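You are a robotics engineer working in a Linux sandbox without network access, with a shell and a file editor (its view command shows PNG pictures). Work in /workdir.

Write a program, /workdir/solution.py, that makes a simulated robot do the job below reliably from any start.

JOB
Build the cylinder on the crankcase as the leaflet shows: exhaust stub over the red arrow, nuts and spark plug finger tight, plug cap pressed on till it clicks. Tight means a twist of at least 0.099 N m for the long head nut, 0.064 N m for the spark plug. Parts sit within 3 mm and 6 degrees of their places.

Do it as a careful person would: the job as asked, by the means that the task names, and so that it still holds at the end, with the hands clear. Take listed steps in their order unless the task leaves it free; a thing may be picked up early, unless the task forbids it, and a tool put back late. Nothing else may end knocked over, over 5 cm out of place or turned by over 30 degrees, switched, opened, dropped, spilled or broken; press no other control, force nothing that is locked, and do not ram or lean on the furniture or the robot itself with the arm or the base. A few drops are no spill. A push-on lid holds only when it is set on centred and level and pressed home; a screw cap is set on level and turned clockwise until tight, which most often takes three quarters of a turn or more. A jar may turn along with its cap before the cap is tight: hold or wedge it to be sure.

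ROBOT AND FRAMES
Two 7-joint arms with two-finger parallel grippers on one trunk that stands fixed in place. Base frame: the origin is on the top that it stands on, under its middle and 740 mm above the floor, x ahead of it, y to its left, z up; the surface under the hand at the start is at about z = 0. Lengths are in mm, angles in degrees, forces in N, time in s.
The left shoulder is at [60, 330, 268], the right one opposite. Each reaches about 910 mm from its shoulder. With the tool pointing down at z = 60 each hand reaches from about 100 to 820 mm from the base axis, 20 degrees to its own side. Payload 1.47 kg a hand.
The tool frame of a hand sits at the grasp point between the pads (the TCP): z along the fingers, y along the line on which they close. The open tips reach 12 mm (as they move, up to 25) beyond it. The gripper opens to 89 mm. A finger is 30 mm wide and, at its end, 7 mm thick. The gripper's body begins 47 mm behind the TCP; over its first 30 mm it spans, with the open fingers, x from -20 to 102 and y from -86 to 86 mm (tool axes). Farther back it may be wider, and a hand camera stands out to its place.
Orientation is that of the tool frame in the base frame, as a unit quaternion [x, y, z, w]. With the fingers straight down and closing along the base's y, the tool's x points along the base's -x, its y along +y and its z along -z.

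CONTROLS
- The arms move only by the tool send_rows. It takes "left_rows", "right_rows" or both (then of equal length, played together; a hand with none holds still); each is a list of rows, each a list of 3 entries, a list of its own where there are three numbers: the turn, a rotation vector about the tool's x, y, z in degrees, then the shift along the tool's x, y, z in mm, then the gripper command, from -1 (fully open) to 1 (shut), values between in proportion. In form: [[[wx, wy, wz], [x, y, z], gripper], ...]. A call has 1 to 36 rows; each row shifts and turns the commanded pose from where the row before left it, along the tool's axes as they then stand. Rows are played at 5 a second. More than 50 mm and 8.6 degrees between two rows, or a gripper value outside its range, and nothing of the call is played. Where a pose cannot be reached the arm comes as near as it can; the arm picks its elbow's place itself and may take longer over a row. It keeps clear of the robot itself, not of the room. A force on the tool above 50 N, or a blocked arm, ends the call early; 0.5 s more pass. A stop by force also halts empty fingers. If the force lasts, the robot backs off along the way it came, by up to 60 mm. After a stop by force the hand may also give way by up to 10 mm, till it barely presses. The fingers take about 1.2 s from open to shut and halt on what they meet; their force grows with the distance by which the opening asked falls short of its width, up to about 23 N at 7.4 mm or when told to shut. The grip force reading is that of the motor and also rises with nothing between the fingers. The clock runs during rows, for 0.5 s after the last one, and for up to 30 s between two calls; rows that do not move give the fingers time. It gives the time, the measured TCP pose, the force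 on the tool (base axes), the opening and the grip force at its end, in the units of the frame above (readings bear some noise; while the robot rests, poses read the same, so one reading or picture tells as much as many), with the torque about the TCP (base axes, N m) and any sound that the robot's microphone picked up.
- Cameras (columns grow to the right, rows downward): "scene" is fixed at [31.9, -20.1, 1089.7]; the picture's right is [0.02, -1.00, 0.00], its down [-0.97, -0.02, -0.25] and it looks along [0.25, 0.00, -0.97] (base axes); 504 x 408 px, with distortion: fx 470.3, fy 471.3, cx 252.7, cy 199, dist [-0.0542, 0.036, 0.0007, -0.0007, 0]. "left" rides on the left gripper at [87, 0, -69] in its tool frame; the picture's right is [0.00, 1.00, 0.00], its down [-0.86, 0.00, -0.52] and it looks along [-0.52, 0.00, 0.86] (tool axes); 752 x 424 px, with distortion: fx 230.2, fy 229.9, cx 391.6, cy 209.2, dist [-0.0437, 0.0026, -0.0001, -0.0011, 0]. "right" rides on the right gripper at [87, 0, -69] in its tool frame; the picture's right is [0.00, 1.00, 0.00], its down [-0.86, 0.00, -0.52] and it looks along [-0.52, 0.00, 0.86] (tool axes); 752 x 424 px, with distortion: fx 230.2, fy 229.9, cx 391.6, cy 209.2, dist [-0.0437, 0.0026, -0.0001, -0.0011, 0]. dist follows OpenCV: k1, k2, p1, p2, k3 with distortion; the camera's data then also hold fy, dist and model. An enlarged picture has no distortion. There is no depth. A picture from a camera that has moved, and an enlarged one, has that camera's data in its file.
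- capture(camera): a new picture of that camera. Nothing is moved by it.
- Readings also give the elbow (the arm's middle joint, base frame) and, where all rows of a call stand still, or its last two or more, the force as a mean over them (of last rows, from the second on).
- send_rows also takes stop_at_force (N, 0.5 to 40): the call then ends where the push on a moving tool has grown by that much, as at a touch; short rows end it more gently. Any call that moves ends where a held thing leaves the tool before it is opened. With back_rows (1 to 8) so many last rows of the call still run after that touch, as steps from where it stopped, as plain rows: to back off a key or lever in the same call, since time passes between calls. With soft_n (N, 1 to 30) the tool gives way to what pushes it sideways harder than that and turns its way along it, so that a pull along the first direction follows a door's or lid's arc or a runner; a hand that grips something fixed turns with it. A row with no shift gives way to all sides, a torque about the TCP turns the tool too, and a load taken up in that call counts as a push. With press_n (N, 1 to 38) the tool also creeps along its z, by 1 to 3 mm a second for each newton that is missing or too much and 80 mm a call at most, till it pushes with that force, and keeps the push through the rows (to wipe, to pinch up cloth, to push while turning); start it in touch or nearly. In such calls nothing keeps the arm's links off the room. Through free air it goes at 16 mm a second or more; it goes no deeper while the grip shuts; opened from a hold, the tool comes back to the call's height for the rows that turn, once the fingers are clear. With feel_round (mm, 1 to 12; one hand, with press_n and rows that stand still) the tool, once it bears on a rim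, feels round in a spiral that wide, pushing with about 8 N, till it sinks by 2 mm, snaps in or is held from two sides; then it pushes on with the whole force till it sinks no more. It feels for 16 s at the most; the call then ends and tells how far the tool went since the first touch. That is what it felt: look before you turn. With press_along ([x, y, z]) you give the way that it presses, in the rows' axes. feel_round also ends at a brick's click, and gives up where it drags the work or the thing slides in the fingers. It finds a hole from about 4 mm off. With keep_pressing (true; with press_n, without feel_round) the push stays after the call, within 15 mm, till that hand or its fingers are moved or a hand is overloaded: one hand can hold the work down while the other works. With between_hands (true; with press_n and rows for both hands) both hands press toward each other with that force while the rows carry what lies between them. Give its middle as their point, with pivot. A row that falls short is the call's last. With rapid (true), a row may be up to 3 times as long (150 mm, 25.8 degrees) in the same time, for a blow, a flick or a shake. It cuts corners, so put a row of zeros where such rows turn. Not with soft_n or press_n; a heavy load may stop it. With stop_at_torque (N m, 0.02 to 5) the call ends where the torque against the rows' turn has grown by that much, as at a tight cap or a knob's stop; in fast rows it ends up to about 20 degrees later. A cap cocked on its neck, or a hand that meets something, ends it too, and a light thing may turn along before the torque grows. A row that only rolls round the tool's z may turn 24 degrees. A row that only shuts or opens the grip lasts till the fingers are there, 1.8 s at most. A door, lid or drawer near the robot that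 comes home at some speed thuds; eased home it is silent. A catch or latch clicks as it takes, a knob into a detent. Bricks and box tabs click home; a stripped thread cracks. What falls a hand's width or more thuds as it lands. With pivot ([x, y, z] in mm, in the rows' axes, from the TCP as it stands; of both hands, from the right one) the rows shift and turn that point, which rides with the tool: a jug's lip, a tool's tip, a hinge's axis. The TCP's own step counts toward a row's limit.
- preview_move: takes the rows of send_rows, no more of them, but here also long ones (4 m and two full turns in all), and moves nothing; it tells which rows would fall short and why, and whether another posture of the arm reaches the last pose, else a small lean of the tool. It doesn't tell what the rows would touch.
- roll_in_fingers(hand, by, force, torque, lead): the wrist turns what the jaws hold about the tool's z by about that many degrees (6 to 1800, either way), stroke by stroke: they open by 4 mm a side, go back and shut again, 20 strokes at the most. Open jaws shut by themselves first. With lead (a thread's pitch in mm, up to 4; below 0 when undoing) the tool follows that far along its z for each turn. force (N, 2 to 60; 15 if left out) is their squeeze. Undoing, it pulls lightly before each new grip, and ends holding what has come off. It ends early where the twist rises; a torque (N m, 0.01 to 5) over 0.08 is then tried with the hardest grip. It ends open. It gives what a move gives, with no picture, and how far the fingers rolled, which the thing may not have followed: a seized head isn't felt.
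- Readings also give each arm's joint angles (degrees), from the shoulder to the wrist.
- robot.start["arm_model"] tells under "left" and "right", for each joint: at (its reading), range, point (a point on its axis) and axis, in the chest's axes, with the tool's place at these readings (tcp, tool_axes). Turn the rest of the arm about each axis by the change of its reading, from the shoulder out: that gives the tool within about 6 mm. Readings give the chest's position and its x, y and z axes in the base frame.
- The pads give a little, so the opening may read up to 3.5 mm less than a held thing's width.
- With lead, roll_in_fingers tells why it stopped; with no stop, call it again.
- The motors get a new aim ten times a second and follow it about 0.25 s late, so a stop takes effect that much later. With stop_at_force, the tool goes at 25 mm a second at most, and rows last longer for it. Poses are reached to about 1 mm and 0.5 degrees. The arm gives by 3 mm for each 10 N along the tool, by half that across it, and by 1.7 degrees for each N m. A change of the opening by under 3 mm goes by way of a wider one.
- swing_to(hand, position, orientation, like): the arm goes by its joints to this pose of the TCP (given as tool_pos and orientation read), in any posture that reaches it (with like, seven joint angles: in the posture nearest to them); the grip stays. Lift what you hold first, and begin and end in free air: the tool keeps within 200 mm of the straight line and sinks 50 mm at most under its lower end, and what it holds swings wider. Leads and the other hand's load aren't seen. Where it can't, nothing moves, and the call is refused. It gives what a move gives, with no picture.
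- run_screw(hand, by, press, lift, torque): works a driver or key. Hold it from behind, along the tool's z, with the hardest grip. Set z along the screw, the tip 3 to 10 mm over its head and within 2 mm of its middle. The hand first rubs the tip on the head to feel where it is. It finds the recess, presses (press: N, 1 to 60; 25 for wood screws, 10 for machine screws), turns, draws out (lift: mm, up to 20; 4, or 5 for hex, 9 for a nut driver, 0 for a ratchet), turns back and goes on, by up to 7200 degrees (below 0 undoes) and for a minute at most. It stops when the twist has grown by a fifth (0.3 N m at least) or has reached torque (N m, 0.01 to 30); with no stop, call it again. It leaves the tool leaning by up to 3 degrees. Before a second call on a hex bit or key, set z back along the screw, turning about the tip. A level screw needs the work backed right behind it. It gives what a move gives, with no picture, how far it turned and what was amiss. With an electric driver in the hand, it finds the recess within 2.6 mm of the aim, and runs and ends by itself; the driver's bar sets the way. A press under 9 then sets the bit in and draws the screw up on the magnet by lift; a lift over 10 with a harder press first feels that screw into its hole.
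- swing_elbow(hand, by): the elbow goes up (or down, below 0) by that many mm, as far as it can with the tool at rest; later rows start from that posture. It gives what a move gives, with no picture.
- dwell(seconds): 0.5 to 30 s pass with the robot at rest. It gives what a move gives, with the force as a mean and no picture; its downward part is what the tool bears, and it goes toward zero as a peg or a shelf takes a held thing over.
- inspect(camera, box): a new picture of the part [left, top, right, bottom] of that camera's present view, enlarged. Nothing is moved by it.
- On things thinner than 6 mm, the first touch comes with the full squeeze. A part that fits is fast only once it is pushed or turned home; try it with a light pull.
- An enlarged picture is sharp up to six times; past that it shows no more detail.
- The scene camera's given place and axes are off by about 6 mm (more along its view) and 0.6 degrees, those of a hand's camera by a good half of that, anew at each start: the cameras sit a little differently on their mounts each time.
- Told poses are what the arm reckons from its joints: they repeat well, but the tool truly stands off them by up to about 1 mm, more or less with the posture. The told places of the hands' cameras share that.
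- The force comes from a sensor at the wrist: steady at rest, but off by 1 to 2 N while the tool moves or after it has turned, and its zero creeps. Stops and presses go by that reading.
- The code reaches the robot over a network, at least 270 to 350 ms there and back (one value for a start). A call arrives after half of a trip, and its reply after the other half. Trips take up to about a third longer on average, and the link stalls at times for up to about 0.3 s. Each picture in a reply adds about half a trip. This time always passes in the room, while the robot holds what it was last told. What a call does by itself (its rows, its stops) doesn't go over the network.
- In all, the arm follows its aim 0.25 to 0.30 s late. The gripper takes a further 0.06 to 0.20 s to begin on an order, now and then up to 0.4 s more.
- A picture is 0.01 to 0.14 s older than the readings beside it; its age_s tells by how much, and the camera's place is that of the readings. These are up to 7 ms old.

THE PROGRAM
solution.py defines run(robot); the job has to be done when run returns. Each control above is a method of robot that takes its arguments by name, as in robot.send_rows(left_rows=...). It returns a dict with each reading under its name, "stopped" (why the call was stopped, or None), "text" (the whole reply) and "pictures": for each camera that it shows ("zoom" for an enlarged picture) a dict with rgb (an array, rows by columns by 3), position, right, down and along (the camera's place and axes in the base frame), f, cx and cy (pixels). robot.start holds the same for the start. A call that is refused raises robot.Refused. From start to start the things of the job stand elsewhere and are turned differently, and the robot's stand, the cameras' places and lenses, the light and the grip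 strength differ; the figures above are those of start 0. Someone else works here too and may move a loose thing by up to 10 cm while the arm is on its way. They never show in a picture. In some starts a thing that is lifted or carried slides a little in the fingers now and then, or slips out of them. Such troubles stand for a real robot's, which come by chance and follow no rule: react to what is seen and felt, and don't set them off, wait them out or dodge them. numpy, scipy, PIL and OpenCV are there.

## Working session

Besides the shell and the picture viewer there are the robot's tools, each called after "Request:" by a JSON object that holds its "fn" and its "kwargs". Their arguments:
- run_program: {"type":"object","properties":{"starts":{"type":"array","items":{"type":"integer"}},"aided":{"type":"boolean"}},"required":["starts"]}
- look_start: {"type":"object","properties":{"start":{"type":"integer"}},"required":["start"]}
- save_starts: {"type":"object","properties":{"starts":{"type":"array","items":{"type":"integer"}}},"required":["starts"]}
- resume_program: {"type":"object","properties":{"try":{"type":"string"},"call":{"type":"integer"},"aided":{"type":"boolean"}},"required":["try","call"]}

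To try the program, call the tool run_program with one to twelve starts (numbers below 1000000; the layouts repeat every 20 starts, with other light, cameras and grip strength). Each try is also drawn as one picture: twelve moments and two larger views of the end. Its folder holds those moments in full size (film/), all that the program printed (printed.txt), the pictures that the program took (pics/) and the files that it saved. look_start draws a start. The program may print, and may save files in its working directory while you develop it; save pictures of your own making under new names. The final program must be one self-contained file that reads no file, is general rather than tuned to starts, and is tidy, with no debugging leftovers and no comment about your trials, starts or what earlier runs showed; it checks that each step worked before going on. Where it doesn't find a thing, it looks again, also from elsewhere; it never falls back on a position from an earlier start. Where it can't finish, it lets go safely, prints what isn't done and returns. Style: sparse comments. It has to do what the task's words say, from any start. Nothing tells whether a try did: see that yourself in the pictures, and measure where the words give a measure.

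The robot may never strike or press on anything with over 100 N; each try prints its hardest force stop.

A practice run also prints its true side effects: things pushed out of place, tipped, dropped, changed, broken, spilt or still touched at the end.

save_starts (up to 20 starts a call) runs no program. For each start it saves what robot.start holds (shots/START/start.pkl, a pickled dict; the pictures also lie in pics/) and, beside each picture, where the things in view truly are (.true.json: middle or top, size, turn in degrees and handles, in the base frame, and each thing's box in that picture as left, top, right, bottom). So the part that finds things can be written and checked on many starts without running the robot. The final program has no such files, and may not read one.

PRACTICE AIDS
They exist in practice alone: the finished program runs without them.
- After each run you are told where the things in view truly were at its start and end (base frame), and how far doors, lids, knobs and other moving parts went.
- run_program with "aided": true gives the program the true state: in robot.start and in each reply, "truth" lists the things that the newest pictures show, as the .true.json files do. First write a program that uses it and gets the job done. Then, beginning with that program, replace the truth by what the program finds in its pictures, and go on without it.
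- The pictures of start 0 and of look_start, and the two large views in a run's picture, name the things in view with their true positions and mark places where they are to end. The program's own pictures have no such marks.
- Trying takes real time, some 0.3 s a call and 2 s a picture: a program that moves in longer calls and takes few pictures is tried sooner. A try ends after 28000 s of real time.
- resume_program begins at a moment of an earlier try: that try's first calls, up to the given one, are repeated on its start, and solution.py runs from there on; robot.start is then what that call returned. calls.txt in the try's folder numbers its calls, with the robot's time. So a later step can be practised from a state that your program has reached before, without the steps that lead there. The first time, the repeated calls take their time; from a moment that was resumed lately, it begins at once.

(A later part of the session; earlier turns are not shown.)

```bash
cd /workdir && cat src/60_scene.py src/70_plan.py
```

```text
# What is known of the work place.

SURE, LIKELY = 0.72, 0.5


class Scene:
    def __init__(self, case):
        self.case = case
        self.ground = TABLE + (BOARD + PLATE).at(case).plain()
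        self.engine = CASTING.at(case).plain()
        self.leaflet = Shape()
        self.parts, self.done, self.failed = [], [], []

    def missing(self, kind):
        return len(kind.seats) - self.done.count(kind) - len(self.loose(kind))

    def loose(self, kind):
        return [part for part in self.parts if part.kind is kind]

    def things(self, without=None, engine=True):
        fixed = ROBOT.plain() + HOLDERS.at(self.case).plain() + self.leaflet + (self.engine if engine else Shape())
        return sum((part.kind.hull.at(part.pose) for part in self.parts if part is not without), fixed)

    def add(self, kind, seat):
        self.done.append(kind)
        self.engine += kind.shape.at(self.case @ seat).plain()

    def levels(self, point, radius):
        line = np.arange(-radius, radius + 1, 3)
        return np.unique(self.ground.tops(point[:2] + lattice(line, line).reshape(-1, 2)))

    def free_spots(self, part):
        """Flat places with room round them, the best first."""
        things, spots = self.things(part), []
        for point in apply(self.case, lattice(range(-60, 160, 35), range(-360, 361, 30), [BOARD_TOP])).reshape(-1, 3):
            room = things.clearance(point[None] + 3 * Z, 120) - part.kind.radius
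            handy = ROBOT.clearance(point[None], 200) == 200
            if room > 12 and handy and len(self.levels(point, part.kind.girth + 12)) == 1:
                spots.append((norm(point - part.centre) / 15 - min(room, 45), point))
        chosen = []
        for _, point in sorted(spots, key=lambda spot: spot[0]):
            if all(norm(point - other) > 55 for other in chosen):
                chosen.append(point)
        return chosen[:10]

    def rested(self, view, kind, T):
        """Fits a standing part anew, on the surface that it most likely stands on."""
        free = refine(view, kind.shape, T, kind.slack(UPRIGHT if kind.lying else FREE), 1.5)
        centre = apply(free, kind.middle)
        distance = norm(centre - view.eye)
        if tilt_of(free) < (1 + distance / 200) * (1 if kind.large else 3):
            for level in sorted(self.levels(centre, kind.girth + 12), key=lambda z: abs(z - free[2, 3])):
                point = view.on_level(view.project(centre), level + kind.height / 2)
                near = abs(level - free[2, 3]) < 2 + 0.6 * distance / kind.radius
                if near and level == self.levels(point, kind.girth * 0.7).max():
                    return refine(view, kind.shape, kind.centred(pointed(free), point), kind.slack(FLAT), 1)
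        return free

    def fitted(self, view, kind, guesses, span):
        step = 2.5 if kind.large and span > 10 else 1.5
        shape = FINS if kind is barrel else kind.shape
        slack = kind.slack(FREE if kind.large else FLAT) if tilt_of(guesses[0]) < 35 else FLAT
        _, T = locate(view, shape, guesses, span, step, slack)
        if kind is barrel:
            T = max((T @ spin(Z, yaw) for yaw in range(0, 360, 90)), key=lambda U: stub_shows(view, U))
        if kind.lies(T):
            fits = [refine(view, kind.shape, T @ spin(Z, roll), kind.slack((4, 4, 4, 8, 8, 8)), 2, T[:3, :3])
                    for roll in range(0, kind.period or 1, 20)]
        else:
            fits = [self.rested(view, kind, T)]
        return best_of((match(view, kind.shape, T) * colour_match(view, kind, T), T) for T in fits)

    def recognise(self, view, kind, point, guess=None):
        """How well a part of this kind fits the picture near the point, and its pose."""
        best = (0.0, None) if guess is None else self.fitted(view, kind, [guess], 7)
        pixel = view.project(point)
        for turns, height in kind.attitudes():
            if best[0] < SURE:
                level = self.levels(view.on_level(pixel, 5 + height), 0)[0]
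                centre = view.on_level(pixel, level + height)
                guesses = [kind.centred(turn, centre) for turn in turns]
                best = best_of([best, self.fitted(view, kind, guesses, 5 + 0.4 * kind.radius)])
        return best

    def scan(self, wide, look):
        """Notes the missing parts that show in the wide view; look enlarges a place."""
        zooms, tried = [], []
        for kind in 2 * (base_gasket, head_gasket, head, barrel) + 2 * (cap, nut, plug, washer, dowel):
            if self.missing(kind) <= 0:
                continue
            size = 2 * kind.girth if kind.large else 1.5 * kind.girth + 0.2 * kind.height
            spots = wide.spots(kind.cue, size, BOARD_TOP + 0.7 * kind.height, self.things() + PLATE.at(self.case))
            spots = [point for point in spots if abs(point[1] - wide.eye[1]) < 0.68 * wide.eye[2]
                     and not any(other is kind and norm(point - place) < 8 for other, place in tried)]
            for point in spots[:self.missing(kind) + 3]:
                if self.missing(kind) <= 0 or any(norm(point - part.centre) < 10 for part in self.parts):
                    continue
                view = next((view for view in zooms
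                             if view.holds(view.project(point), (kind.radius + 8) * view.scale(point))), None)
                if view is None:
                    view = look(point, kind.radius + 25)
                    view.cover += self.engine
                    zooms.append(view)
                tried.append((kind, point))
                score, T = self.recognise(view, kind, point)
                if score > kind.likely and self.things().clearance(apply(T, kind.middle)[None]) > 0:
                    self.parts.append(Part(kind, T))


def colour_match(view, kind, T):
    shape, scale, open_view = kind.shape.at(T), view.scale(T[:3, 3]), ~view.mask(view.cover, 4)
    inside = view.mask(shape) & open_view
    around = view.mask(shape, 4 * scale) & ~view.mask(shape, scale) & open_view
    if not inside.any() or not around.any():
        return 0.0
    if kind.cue == 'dark':
        # A shadow is dark too, but has no crisp rim.
        rim = np.vstack(cv2.findContours(np.uint8(inside), cv2.RETR_EXTERNAL, cv2.CHAIN_APPROX_NONE)[0])
        out = unit(rim - rim.mean(0)) * 1.5 * scale
        rise = (sample(view.soft, rim + out) - sample(view.soft, rim - out)).mean(-1)
        return ramp((rise > 22).mean(), 0.4, 0.75)
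    cue = view.cues[kind.cue]
    return 1.0 if kind.cue == 'pale' else ramp(cue[inside].mean() - cue[around].mean(), 0.05, 0.25)


def stub_shows(view, T):
    """Above zero where the barrel's bright stub shows as T has it, below zero where it is lacking."""
    crown = apply(T, lattice(range(-59, -52), range(-6, 7, 2), [41]).reshape(-1, 3))
    shows = view.holds(view.project(crown)) & ~(FINS.at(T) + view.cover).hides(crown, view.eye)
    _, pixels, _, across, _ = view.outline(FINS.plain() + STUB, T)
    if not shows.any() or not len(pixels):
        return 0.0
    beside = crown[shows] + np.array([0, -28, 28])[:, None, None] * T[:3, 1]
    blue = sample(view.cues['paper'], view.project(beside)).mean(1)
    edged = ramp(view.support(pixels, across, view.scale(crown[0])).mean(), 0.15, 0.5)
    return (2 * ramp(blue[0] / blue[1:].max(), 1.15, 1.7) + edged - 1) * ramp(shows.mean(), 0, 0.5)


# Choosing grasps and ways.

ABOVE_ALL = 88.0
Plan = namedtuple('Plan', 'cost arm grip way goal')


def way_in(T, gap):
    """From above all loose things down to T, at last along the fingers."""
    rise = max(ABOVE_ALL - apply(T, np.vstack(hand_points(gap, 10)))[:, 2].min(), 50)
    steep = -T[2, 2]
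    back = rise / steep if steep > 0.68 else 45
    return shifted(T, Z * (rise - back * steep)) @ pose(-Z * back), T @ pose(-Z * back), T


def risk(scene, things, arm, grip, way):
    """Zero for a way with room to spare; endless for one that collides or is out of reach."""
    fingers, body = hand_points(grip.opening)
    pads, knuckles = (apply(way[-1], points) for points in hand_points(grip.width))
    floor, side, bulk = scene.ground.clearance(pads), things.clearance(pads), scene.ground.clearance(knuckles)
    for T in stepped(way[::-1], 18, 90):
        side = min(side, things.clearance(apply(T, fingers), 6))
        bulk = min(bulk, things.clearance(apply(T, body)))
        if floor < -0.3 or side < 0.7 or bulk < 2:
            return np.inf
    for T in way[0], way[-1]:
        joints = arm.posture(T)
        if joints is None or (MAST + scene.engine + scene.leaflet).clearance(arm.limbs(joints), 60) < 55:
            return np.inf
    local = apply(inv(scene.case), knuckles)
    beyond = np.abs(local[local[:, 2] < 150, 1]).max(initial=440) - 440
    return 10 * max(0, 1 - floor) + 4 * max(0, 5 - side) + 15 - bulk + beyond / 2 + 2 * max(0, joints[3] - 164)


def effort(arm, A, B):
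    roll = arm.roll(B)
    return abs(roll - arm.roll(A)) / 40 + max(0, abs(roll) - 135) / 5


def seat_for(scene, arm, kind, seat, held, start):
    """The easiest of the turns in which the held part may go on its seat."""
    body, options = hand_points(kind.pinch.width)[1], []
    for yaw in range(0, 360, kind.period if kind.large else 15):
        goal = arm.case @ seat @ spin(Z, yaw)
        T = placed(goal, [*goal[:2, 3], kind.fitting.end]) @ inv(held)
        if kind not in THREADS or arm.roll(T) > -30:
            crowding = 0 if kind.large else 3 * (6 - scene.engine.clearance(apply(T, body), 6))
            options.append((effort(arm, start, T) + crowding, goal, T))
    options.sort(key=lambda option: option[0])
    return next(((cost, goal) for cost, goal, T in options if arm.posture(T) is not None), (np.inf, None))


def spot_for(scene, things, arm, part, grip, spots):
    """Where and how to put the part down, so that it can be taken better."""
    best, start = (np.inf, None), part.pose @ grip.hand
    if grip.use == 'shift':
        attitude = part.pose
    else:
        attitude = spin(X, 180 * (grip.hand[2, 2] > 0))
    attitude = part.kind.centred(attitude, 0)
    foot = apply(attitude, part.kind.shape.corners())[:, 2].min()
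    pads, body = (apply(attitude @ grip.hand, points)[:, 2].min() for points in hand_points(grip.width))
    drop = max(0, foot - pads + 1, foot - body + 5)
    if drop > (12 if part.kind.reversible else 3) or (not part.kind.reversible and attitude[2, 2] < -0.9):
        return best
    for rank, spot in enumerate(spots):
        goals = [pose(spot + Z * (drop - foot), Z * yaw) @ attitude for yaw in range(0, 360, 30)]
        if grip.use == 'shift':
            costs = [abs(wrap(heading(T[:3, 2]) - heading(spot - arm.shoulder))) / 5 for T in goals]
        else:
            costs = [effort(arm, start, T @ grip.hand) for T in goals]
        for k in np.argsort(costs):
            cost = costs[k] + rank + drop
            if cost < best[0]:
                cost += risk(scene, things, arm, grip, way_in(goals[k] @ grip.hand, grip.opening)) / 2
                best = min(best, (cost, goals[k]), key=lambda option: option[0])
        if best[0] < np.inf:
            break
    return best


def plan_grasp(scene, arms, active, part, seat):
    things, options, places = scene.things(part), [], {}
    for grip in part.kind.grips(part.pose):
        T = part.pose @ grip.hand
        for arm in arms:
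            cost = effort(arm, arm.aim, T) if arm is active else effort(arm, arm.lookout, T) + 14
            cost += max(0, -arm.outward * T[1, 3] - 120) / 8
            cost += 25 * sum(side == arm.side and np.all(np.less(apart(T, other), (15, 20)))
                             for side, other in scene.failed)
            options.append((cost + grip.cost, arm, grip, T))
    best, spots = Plan(np.inf, *[None] * 4), None
    for cost, arm, grip, T in sorted(options, key=lambda option: option[0]):
        if cost + (5 if grip.use == 'fit' else 15) >= best.cost:
            continue
        way = way_in(T, grip.opening)
        cost += risk(scene, things, arm, grip, way)
        if cost >= best.cost:
            continue
        if grip.use == 'fit':
            more, goal = seat_for(scene, arm, part.kind, seat, inv(grip.hand), T)
        else:
            key = arm.side, grip.use, round(grip.hand[2, 2], 2), round(abs(grip.hand[2, 3] - part.kind.height / 2))
            if places.get(key) == np.inf:
                continue
            spots = spots or scene.free_spots(part)
            more, goal = spot_for(scene, things, arm, part, grip, spots)
            places[key] = more
        if cost + more < best.cost:
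            best = Plan(cost + more, arm, grip, way, goal)
    if best.arm is None:
        raise Trouble(f'no hand can get at the {part.kind.name}')
    return best


def route(scene, arm, goal):
    """The lowest clear way from where the hand is to the goal."""
    things = scene.things()
    points = np.vstack(hand_points(round(arm.gap), 10) + hand_points(round(OPEN * (1 - arm.grip) / 2), 10))
    if arm.load:
        points = np.vstack([points, apply(arm.held, arm.load.kind.skin)])
    ends = [(T[:3, 3], things.clearance(apply(T, points))) for T in (arm.aim, goal)]

    def raised(T, floor, pull):
        inward = unit([330 - T[0, 3], arm.outward * 100 - T[1, 3], 0])
        return shifted(T, Z * max(0, floor - apply(T, points)[:, 2].min()) + pull * inward)

    def shortfall(T):
        need = min(15, *(room - 1 + 0.1 * norm(T[:3, 3] - place) for place, room in ends))
        return need - things.clearance(apply(T, points))

    fallback = 9, None
    for pulls in (0, 0), (0, 90), (90, 0), (90, 90), (170, 170):
        for floor in ABOVE_ALL, 140, scene.engine.bounds[:, 1, 2].max() + 20, 270:
            arc = arm.arc(raised(arm.aim, floor, pulls[0]), raised(goal, floor, pulls[1]))
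            arc = [raised(T, floor, 0) for T in arc]
            worst = 0
            for T in stepped([arm.aim, *arc, goal], 23, 9):
                worst = max(worst, shortfall(T))
                if worst >= fallback[0]:
                    break
            if worst < fallback[0] and all(arm.posture(T, 0) is not None for T in arc[::3] + arc[-1:]):
                fallback = worst, [arc[0], *arc, arc[-1], goal]
                if worst <= 0:
                    return fallback[1]
    if fallback[1] is None:
        raise Trouble(f'there is no clear way for the {arm.side} arm')
    return fallback[1]
```

```bash
cd /workdir && cat src/80_job.py
```

```text
# The job.

PITCH = 1.25


class Job:
    def __init__(self, robot):
        self.robot = robot
        self.arms = [Arm(robot, 'left'), Arm(robot, 'right')]
        self.active, self.scene = self.arms[0], None

    def use(self, arm):
        """One arm works while the other waits, turned to the rear."""
        if arm is not self.active:
            self.rise()
            for mover, T in ((self.active, self.active.beside), (self.active, self.active.behind),
                             (arm, arm.beside), (arm, arm.lookout)):
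                mover.swing(T)
            self.active = arm

    def rise(self):
        if self.active.place[2] < 330:
            self.travel(self.active, hand_down([370, self.active.outward * 210, 340], 0))

    def travel(self, arm, goal):
        self.use(arm)
        arm.move(*route(self.scene, arm, goal))

    # Looking.

    def survey(self):
        left, right = self.arms
        right.swing(right.beside)
        right.swing(right.behind)
        left.swing(left.lookout)
        views = []
        for arm in left, right:
            self.use(arm)
            arm.send([arm.row()])
            wide = arm.picture()
            arm.balance = wide.balance = white_balance(wide.rgb)
            self.gauge_camera(arm, self.scene.case if self.scene else self.find_crankcase(arm, wide))
            self.scene = self.scene or Scene(arm.case)
            arm.move(*arm.arc(arm.aim, arm.lookout))
            views.append(arm.picture())
            self.scene.leaflet = LEAFLET.at(find_leaflet(views, self.scene.case)).plain()
            self.scene.scan(views[-1], arm.look)
        self.search(lambda: not any(self.scene.missing(kind) > 0 for kind in STEPS), self.viewpoints()[2:])

    def find_crankcase(self, arm, wide):
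        for place in [370, 0, 400], [300, -150, 400], None:
            for point in wide.spots('green', 170, PLATE_TOP, Shape())[:3]:
                guesses = [pose([*point[:2], 0], Z * yaw) for yaw in range(-90, 90, 6)]
                score, T = locate(wide, CRANKCASE, guesses, 64, 4, FLAT, 2)
                T = refine(wide, CRANKCASE, T, FREE)
                if match(wide, CRANKCASE, T) > LIKELY:
                    return pose([*T[:2, 3], 0], Z * heading(T[:3, 0]))
            if place:
                arm.move(hand_down(place, 0))
                wide = arm.picture()
        raise Trouble('the crankcase was not found')

    def gauge_camera(self, arm, case):
        """Looks at the crankcase from three sides, which tells its place and how the camera sits."""
        for turns in (-105, 0, 105), (130, 25, -80), (-130, -25, 80):
            views = []
            for turn in turns:
                T = hand_down(apply(case, 240 * Z), heading(case[:3, 3] - arm.shoulder) + arm.outward * turn)
                arm.move(*arm.arc(arm.aim, T), T, T)
                views.append(arm.look(apply(case, 105 * Z), 95))
            mount, case, miss = calibrate(views, case)
            if miss < 1.2:
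                arm.mount, arm.case = mount, case
                return
        raise Trouble('the views of the crankcase do not agree')

    def viewpoints(self):
        stands = (390, 210, 0), (260, 90, 0), (270, 130, -130), (330, 400, 0), (470, 60, 60)
        arms = sorted(self.arms, key=lambda arm: arm is not self.active)
        views = [[(arm, hand_down([x, arm.outward * y, 400 if k == 0 else 350], arm.outward * facing))
                  for k, (x, y, facing) in enumerate(stands)] for arm in arms]
        return [views[0][0], views[1][0], *views[0][1:], *views[1][1:]]

    def search(self, found, viewpoints):
        for arm, T in viewpoints:
            if found():
                return
            self.use(arm)
            arm.set_opening(OPEN)
            self.travel(arm, T)
            self.scene.scan(arm.picture(), arm.look)

    def choose(self, kind):
        scene = self.scene
        self.search(lambda: scene.loose(kind), self.viewpoints())
        if not scene.loose(kind):
            scene.parts = []
            self.search(lambda: not any(scene.missing(other) > 0 for other in STEPS), self.viewpoints())
        if not scene.loose(kind):
            raise Missing(f'a {kind.name} was not found')
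        part = min(scene.loose(kind), key=lambda p: (p.tries, kind.lies(p.pose), norm(p.centre - self.active.place)))
        part.tries += 1
        return part

    def examine(self, arm, part):
        kind = part.kind

        def sight():
            view = arm.look(part.centre, kind.radius + 16)
            view.cover += self.scene.engine
            score, T = self.scene.recognise(view, kind, part.centre, part.pose)
            if score < kind.likely - 0.05:
                self.scene.parts.remove(part)
                raise Trouble(f'the {kind.name} is not where it was seen')
            part.pose = T
            return view, T

        view, T = sight()
        if kind.lies(T) or (kind.lying and len(self.scene.levels(T[:3, 3], 15)) > 1):
            things, hand = self.scene.things(), np.vstack(hand_points(round(arm.gap), 10))
            sides = [arm.aim @ pose(Y * way) for way in (70, -70, 40, -40)]
            self.travel(arm, max(sides, key=lambda S: things.clearance(apply(S, hand))
                                 - 100 * (arm.posture(S) is None)))
            other, U = sight()
            if kind.reversible and T[:3, 2] @ U[:3, 2] < 0:
                U = U @ pose(2 * kind.middle, 180 * X)
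            foot, top = (crossing([view, other], [apply(T, end), apply(U, end)]) for end in (0 * Z, 2 * kind.middle))
            if not kind.lies(U):
                level = min(self.scene.levels(foot, 15), key=lambda z: abs(z - foot[2]))
                part.pose = kind.centred(U, other.on_level(other.project(part.centre), level + kind.height / 2))
            elif abs(norm(top - foot) - kind.height) < 2.5:
                axis = (top - foot) * [1, 1, abs(top[2] - foot[2]) > 2.5]
                part.pose = kind.centred(pointed(U, axis), (foot + top) / 2)

    def gauge_hold(self, arm):
        """Sees how the part sits in the fingers."""
        kind = arm.load.kind
        arm.check_hold()
        view = arm.look(apply(arm.tool @ arm.held, kind.middle), kind.radius + 8)
        T, axes = arm.tool @ arm.held, pointed(arm.tool, -Z)[:3, :3]
        loose = FREE if kind.large else kind.slack((9, 9, 9, 0.001, 9, 9))
        firm = refine(view, kind.shape, T, loose if kind.large else kind.slack(FLAT), 1.5, axes)
        score = match(view, kind.shape, firm)
        fits = [refine(view, kind.shape, firm, loose, 1.5, axes)]
        if score < SURE:
            centre = apply(T, kind.middle)
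            swept = [sweep(view, kind.shape, kind.centred(spin(axes[:, 1], tip) @ T, centre), 12, 1.5, axes.T[::2])
                     for tip in range(-32, 33, 8)]
            swept.sort(key=lambda found: -found[0])
            fits += [refine(view, kind.shape, U, loose, 2, axes) for _, U in swept[:3]]
        slid, U = best_of((match(view, kind.shape, U), U) for U in fits)
        if max(score, slid) > 0.4:
            arm.held = inv(arm.tool) @ (U if slid > score + 0.1 else firm)

    def seen_at(self, arm, kind, goal):
        view = arm.look(apply(goal, kind.middle), kind.radius + 12)
        view.cover += self.scene.engine
        slack = kind.slack(FREE if kind.large else (1, 1, 0.001, 0.001, 0.001, 30))
        yaws = range(0, 60, 15) if kind.period == 60 else [0]
        score, T = locate(view, kind.shape, [goal @ spin(Z, yaw) for yaw in yaws], 1, 1, slack, 2)
        miss = np.linalg.norm(apply(T, kind.skin) - apply(goal, kind.skin), axis=1).max() if kind.large \
            else apart(T, goal)[0]
        return score > 0.45 and miss < (2.5 if kind.large else 2)

    def check(self, arm, kind, goal, height):
        if self.seen_at(arm, kind, goal):
            return True
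        away = heading(goal[:3, 3] - arm.shoulder)
        for turn in -100, 20, 130:
            self.travel(arm, hand_down([*goal[:2, 3], height], away + turn))
            if self.seen_at(arm, kind, goal):
                return True
        return False

    # Taking and putting down.

    def approach(self, part, seat):
        plan = plan_grasp(self.scene, self.arms, self.active, part, seat)
        for _ in range(3):
            self.use(plan.arm)
            plan.arm.set_opening(plan.grip.opening)
            self.travel(plan.arm, plan.way[0])
            self.examine(plan.arm, part)
            plan = plan_grasp(self.scene, self.arms, self.active, part, seat)
            if plan.arm is self.active and np.all(np.less(apart(plan.way[0], plan.arm.aim), (100, 50))):
                break
        plan.arm.set_opening(plan.grip.opening)
        if np.any(np.greater(apart(plan.way[0], plan.arm.aim), (6, 4))):
            self.travel(plan.arm, plan.way[0])
        return plan

    def grasp(self, part, plan):
        arm, grip, (hover, back, T) = plan.arm, plan.grip, plan.way
        self.scene.failed.append((arm.side, T))
        arm.way_out = back, hover
        flat = part.kind.height < 2 and self.scene.ground.clearance(apply(T, hand_points(grip.width)[0])) < 1
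        if arm.feel(back, T, force=4):
            if flat:
                arm.feel(*(shifted(T, -Z * depth) for depth in range(9)), force=3)
            elif norm(arm.lag) > 1:
                arm.feel(shifted(T, arm.lag), force=4)
        elif apart(arm.tool, T)[0] > 2.5:
            raise Trouble(f'the fingers met something on their way to the {part.kind.name}')
        arm.open_to(0, **{'press_n': 3} if flat else {})
        arm.held = inv(arm.tool) @ part.pose
        arm.held[1] = inv(grip.hand)[1]
        arm.held[:3, :3] = inv(grip.hand)[:3, :3]
        if abs(arm.gap - grip.width) > 2.6:
            raise Trouble(f'the fingers missed the {part.kind.name}')
        self.scene.failed.pop()
        self.scene.parts.remove(part)
        arm.load, arm.width = part, arm.gap
        arm.withdraw()
        arm.check_hold()

    def put_down(self, arm, goal):
        part, T = arm.load, goal @ inv(arm.held)
        opening = min(OPEN, round(arm.width) + 9)
        hover, back, _ = way_in(T, opening)
        rise = ABOVE_ALL - apply(goal, part.kind.skin)[:, 2].min()
        self.travel(arm, shifted(T, Z * max(rise, hover[2, 3] - T[2, 3])))
        arm.way_out = arm.aim,
        arm.feel(shifted(T, -1.5 * Z), force=3)
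        arm.check_hold()
        if arm.place[2] > T[2, 3] + 12:
            raise Trouble(f'there was no room to put the {part.kind.name} down')
        part.pose = shifted(goal, Z * (self.scene.levels(goal[:3, 3], 0)[0] + rise - ABOVE_ALL))
        if part.kind.reversible and tilt_of(goal) > 150:
            part.pose = part.pose @ pose(2 * part.kind.middle, 180 * X)
        self.scene.parts.append(part)
        arm.load, arm.way_out = None, way_in(arm.aim, opening)[1::-1]
        arm.open_to(opening)
        arm.withdraw()

    def take(self, kind, seat):
        """Ends with a part in a hand, held so that it can go on its seat."""
        if abs(self.active.joints[2]) > 40:
            self.rise()
            self.active.swing(self.active.lookout)
        part = self.choose(kind)
        for _ in range(5):
            plan = self.approach(part, seat)
            self.grasp(part, plan)
            if plan.grip.use == 'fit':
                return plan.arm, plan.goal
            self.put_down(plan.arm, plan.goal)
        raise Trouble(f'the {kind.name} would not stand')

    def recover(self):
        """Draws the hand back, and puts down what it holds."""
        arm = self.active
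        if arm.load and not arm.holding():
            arm.load = None
        if not arm.load and arm.grip > 0.95:
            arm.open_to(arm.gap + 7)
        if arm.way_out:
            arm.feel(*arm.way_out, force=15)
            arm.way_out = ()
        if arm.load:
            part = arm.load
            grip = Grip(inv(arm.held), round(arm.width), min(OPEN, round(arm.width) + 9), 0,
                        'shift' if part.kind.lies(part.pose) else 'stand')
            _, goal = spot_for(self.scene, self.scene.things(), arm, part, grip, self.scene.free_spots(part))
            self.put_down(arm, part.pose if goal is None or part.kind.height < 2 else goal)

    # Fitting.

    def lower(self, arm, goal):
        """Guides the held part down over its studs, or into its hole, and feels round where it catches."""
        kind = arm.load.kind
        mouth, through, end, force = kind.fitting

        def at(height, offset=0):
            return shifted(placed(goal, [*goal[:2, 3], height]), offset) @ inv(arm.held)

        def foot():
            return (arm.tool @ arm.held)[2, 3]

        top = self.scene.engine.bounds[:, 1, 2].max() + 20
        self.travel(arm, at(top))
        for reach in 3, 4, 6:
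            self.gauge_hold(arm)
            arm.way_out = at(top),
            arm.feel(at(top - 6), at(mouth + 5), force=force)
            offset = arm.lag
            for _ in range(3):
                heights = [z for z in mouth + np.arange(2.4, -3, -0.8) if end < z < foot() + 0.5] + [end]
                went = arm.feel(*(at(z, offset) for z in heights), force=force)
                arm.check_hold()
                caught = foot()
                if kind in THREADS or not (went or foot() < through):
                    arm.send([arm.row()] * 4, press_n=3, feel_round=reach)
                    arm.check_hold()
                if foot() < through:
                    return arm.feel(at(foot(), arm.lag), force=force) if kind is base_gasket else None
                if foot() > caught - 2:
                    break
                offset = (arm.aim - at(foot()))[:3, 3]
            arm.withdraw()
        raise Trouble(f'the {kind.name} would not go on')

    def square_gasket(self):
        """Shuts the fingers on the sides of the deck, so that a gasket lying on the dowels drops over them."""
        for turn in 0, 90, 0, 90:
            ways = [(arm, way_in(arm.case @ spin(Z, turn + side) @ pinching([-14, 0, DECK + 4], 0, lean, 80, 0.1), OPEN))
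                    for arm in sorted(self.arms, key=lambda other: other is not self.active)
                    for side in (0, 180) for lean in (50, 58)]
            grip, things = Grip(None, 80, OPEN, 0, 'square'), self.scene.things(engine=False)
            costs = [risk(self.scene, things, arm, grip, way) + 20 * (arm is not self.active) for arm, way in ways]
            if min(costs) < np.inf:
                arm, (hover, back, T) = ways[np.argmin(costs)]
                self.use(arm)
                arm.set_opening(OPEN)
                self.travel(arm, hover)
                arm.way_out = back, hover
                if arm.feel(back, T, force=4):
                    arm.open_to(0)
                    arm.open_to(OPEN)
                arm.withdraw()
                if self.seen_at(arm, base_gasket, arm.case @ base_gasket.seats[0]):
                    return

    def screw(self, arm, kind, goal):
        """Spins the part most of the way down, then has the wrist tighten it."""
        strokes, torque = THREADS[kind]
        axis, width = pose(goal[:3, 3]), kind.pinch.width
        first = 60 + (150 - arm.wound) % 60
        arm.move(*(axis @ pose(-Z * share, -Z * first * share) @ inv(axis) @ arm.aim
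                   for share in np.linspace(0, 1, int(first / 8) + 2)[1:]))
        arm.load = None
        arm.set_opening(width + 8)
        height = max(goal[2, 3] + kind.pinch.heights[0] + tip_reach(width) + 5, arm.aim[2, 3] - 2)
        centred = hand_down([*goal[:2, 3], height], heading(arm.aim[:3, 0]))
        rows, back = [arm.row()] + arm.rows([centred], 4), 60 * round((arm.wound + 150) / 60)
        arm.way_out = shifted(centred, 45 * Z),
        for _ in range(strokes):
            rows += [arm.row(-Z * back / 13)] * 13
            arm.set_opening(0)
            arm.send(rows + [arm.row()])
            if abs(arm.gap - width) > 2.6:
                raise Trouble(f'the {kind.name} left its thread')
            if not arm.send([arm.row(Z * 300 / 13, Z * PITCH * 300 / 360 / 13)] * 13, stop_at_torque=0.09):
                break
            arm.set_opening(width + 8)
            rows, back = [arm.row(), arm.row(shift=-Z * PITCH * 300 / 360)], 300
        for _ in range(4):
            reply = arm.read(self.robot.roll_in_fingers(hand=arm.side, by=1800, lead=PITCH, torque=torque))
            arm.aim, arm.way_out = arm.tool, (shifted(arm.tool, 45 * Z),)
            arm.set_opening(arm.gap)
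            if 'torque asked' in (reply['stopped'] or ''):
                return
        raise Trouble(f'the {kind.name} did not come tight')

    def press(self, arm):
        """Pushes the cap until it clicks: first in the grip, then with the fingertips."""
        for way in 8, 6:
            if not arm.heard_click:
                arm.send(arm.rows([shifted(arm.aim, -Z * way)] * 2, 1.5))
        if not arm.heard_click:
            top = arm.case @ cap.seats[0] @ pose(2 * cap.middle)
            T = hand_down(top[:3, 3] + Z * tip_reach(0), heading(arm.aim[:3, 0]))
            arm.load, arm.aim = None, arm.tool
            arm.open_to(cap.pinch.openings[-1])
            arm.move(shifted(T, 15 * Z), step=15)
            arm.open_to(0)
            arm.feel(shifted(T, -3 * Z), force=4)
            arm.send([arm.row()] * 12, press_n=35)
        arm.move(arm.tool, step=4)

    def fit(self, kind, seat):
        arm, goal = self.take(kind, seat)
        arm.heard_click = False
        self.lower(arm, goal)
        if kind in THREADS:
            self.screw(arm, kind, goal)
        else:
            if kind is cap:
                self.press(arm)
            arm.load = None
            arm.open_to(kind.pinch.openings[-1])
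        top = max(self.scene.engine.bounds[:, 1, 2].max(), goal[2, 3] + kind.height)
        arm.way_out = placed(arm.aim, [*arm.aim[:2, 3], top + 45]),
        arm.withdraw()
        if kind is base_gasket and not self.seen_at(arm, kind, goal):
            self.square_gasket()
            arm, goal = self.active, self.active.case @ seat
        if not self.check(arm, kind, goal, top + 45) or (kind is cap and not arm.heard_click):
            raise Trouble(f'the {kind.name} is not on its seat')
        self.scene.add(kind, seat)

    def step(self, kind, seat):
        for _ in range(7):
            try:
                return self.fit(kind, seat)
            except (Trouble, self.robot.Refused) as trouble:
                print(f'{trouble}; trying again')
                self.recover()
        raise Trouble(f'the {kind.name} could not be fitted')

    def build(self):
        self.survey()
        for kind in STEPS:
            for seat in kind.seats:
                self.step(kind, seat)


def run(robot):
    job = Job(robot)
    try:
        job.build()
        print('The cylinder is built.')
    except (Trouble, Missing, robot.Refused) as trouble:
        done = job.scene.done if job.scene else []
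        rest = [f'{len(kind.seats) - done.count(kind)} x {kind.name}' for kind in STEPS
                if done.count(kind) < len(kind.seats)]
        print(f'Stopped: {trouble}. Not done: {", ".join(rest)}.')
    try:
        if job.scene:
            job.recover()
            job.rise()
    except (Trouble, robot.Refused) as trouble:
        print(f'The hand could not be drawn back: {trouble}.')
```

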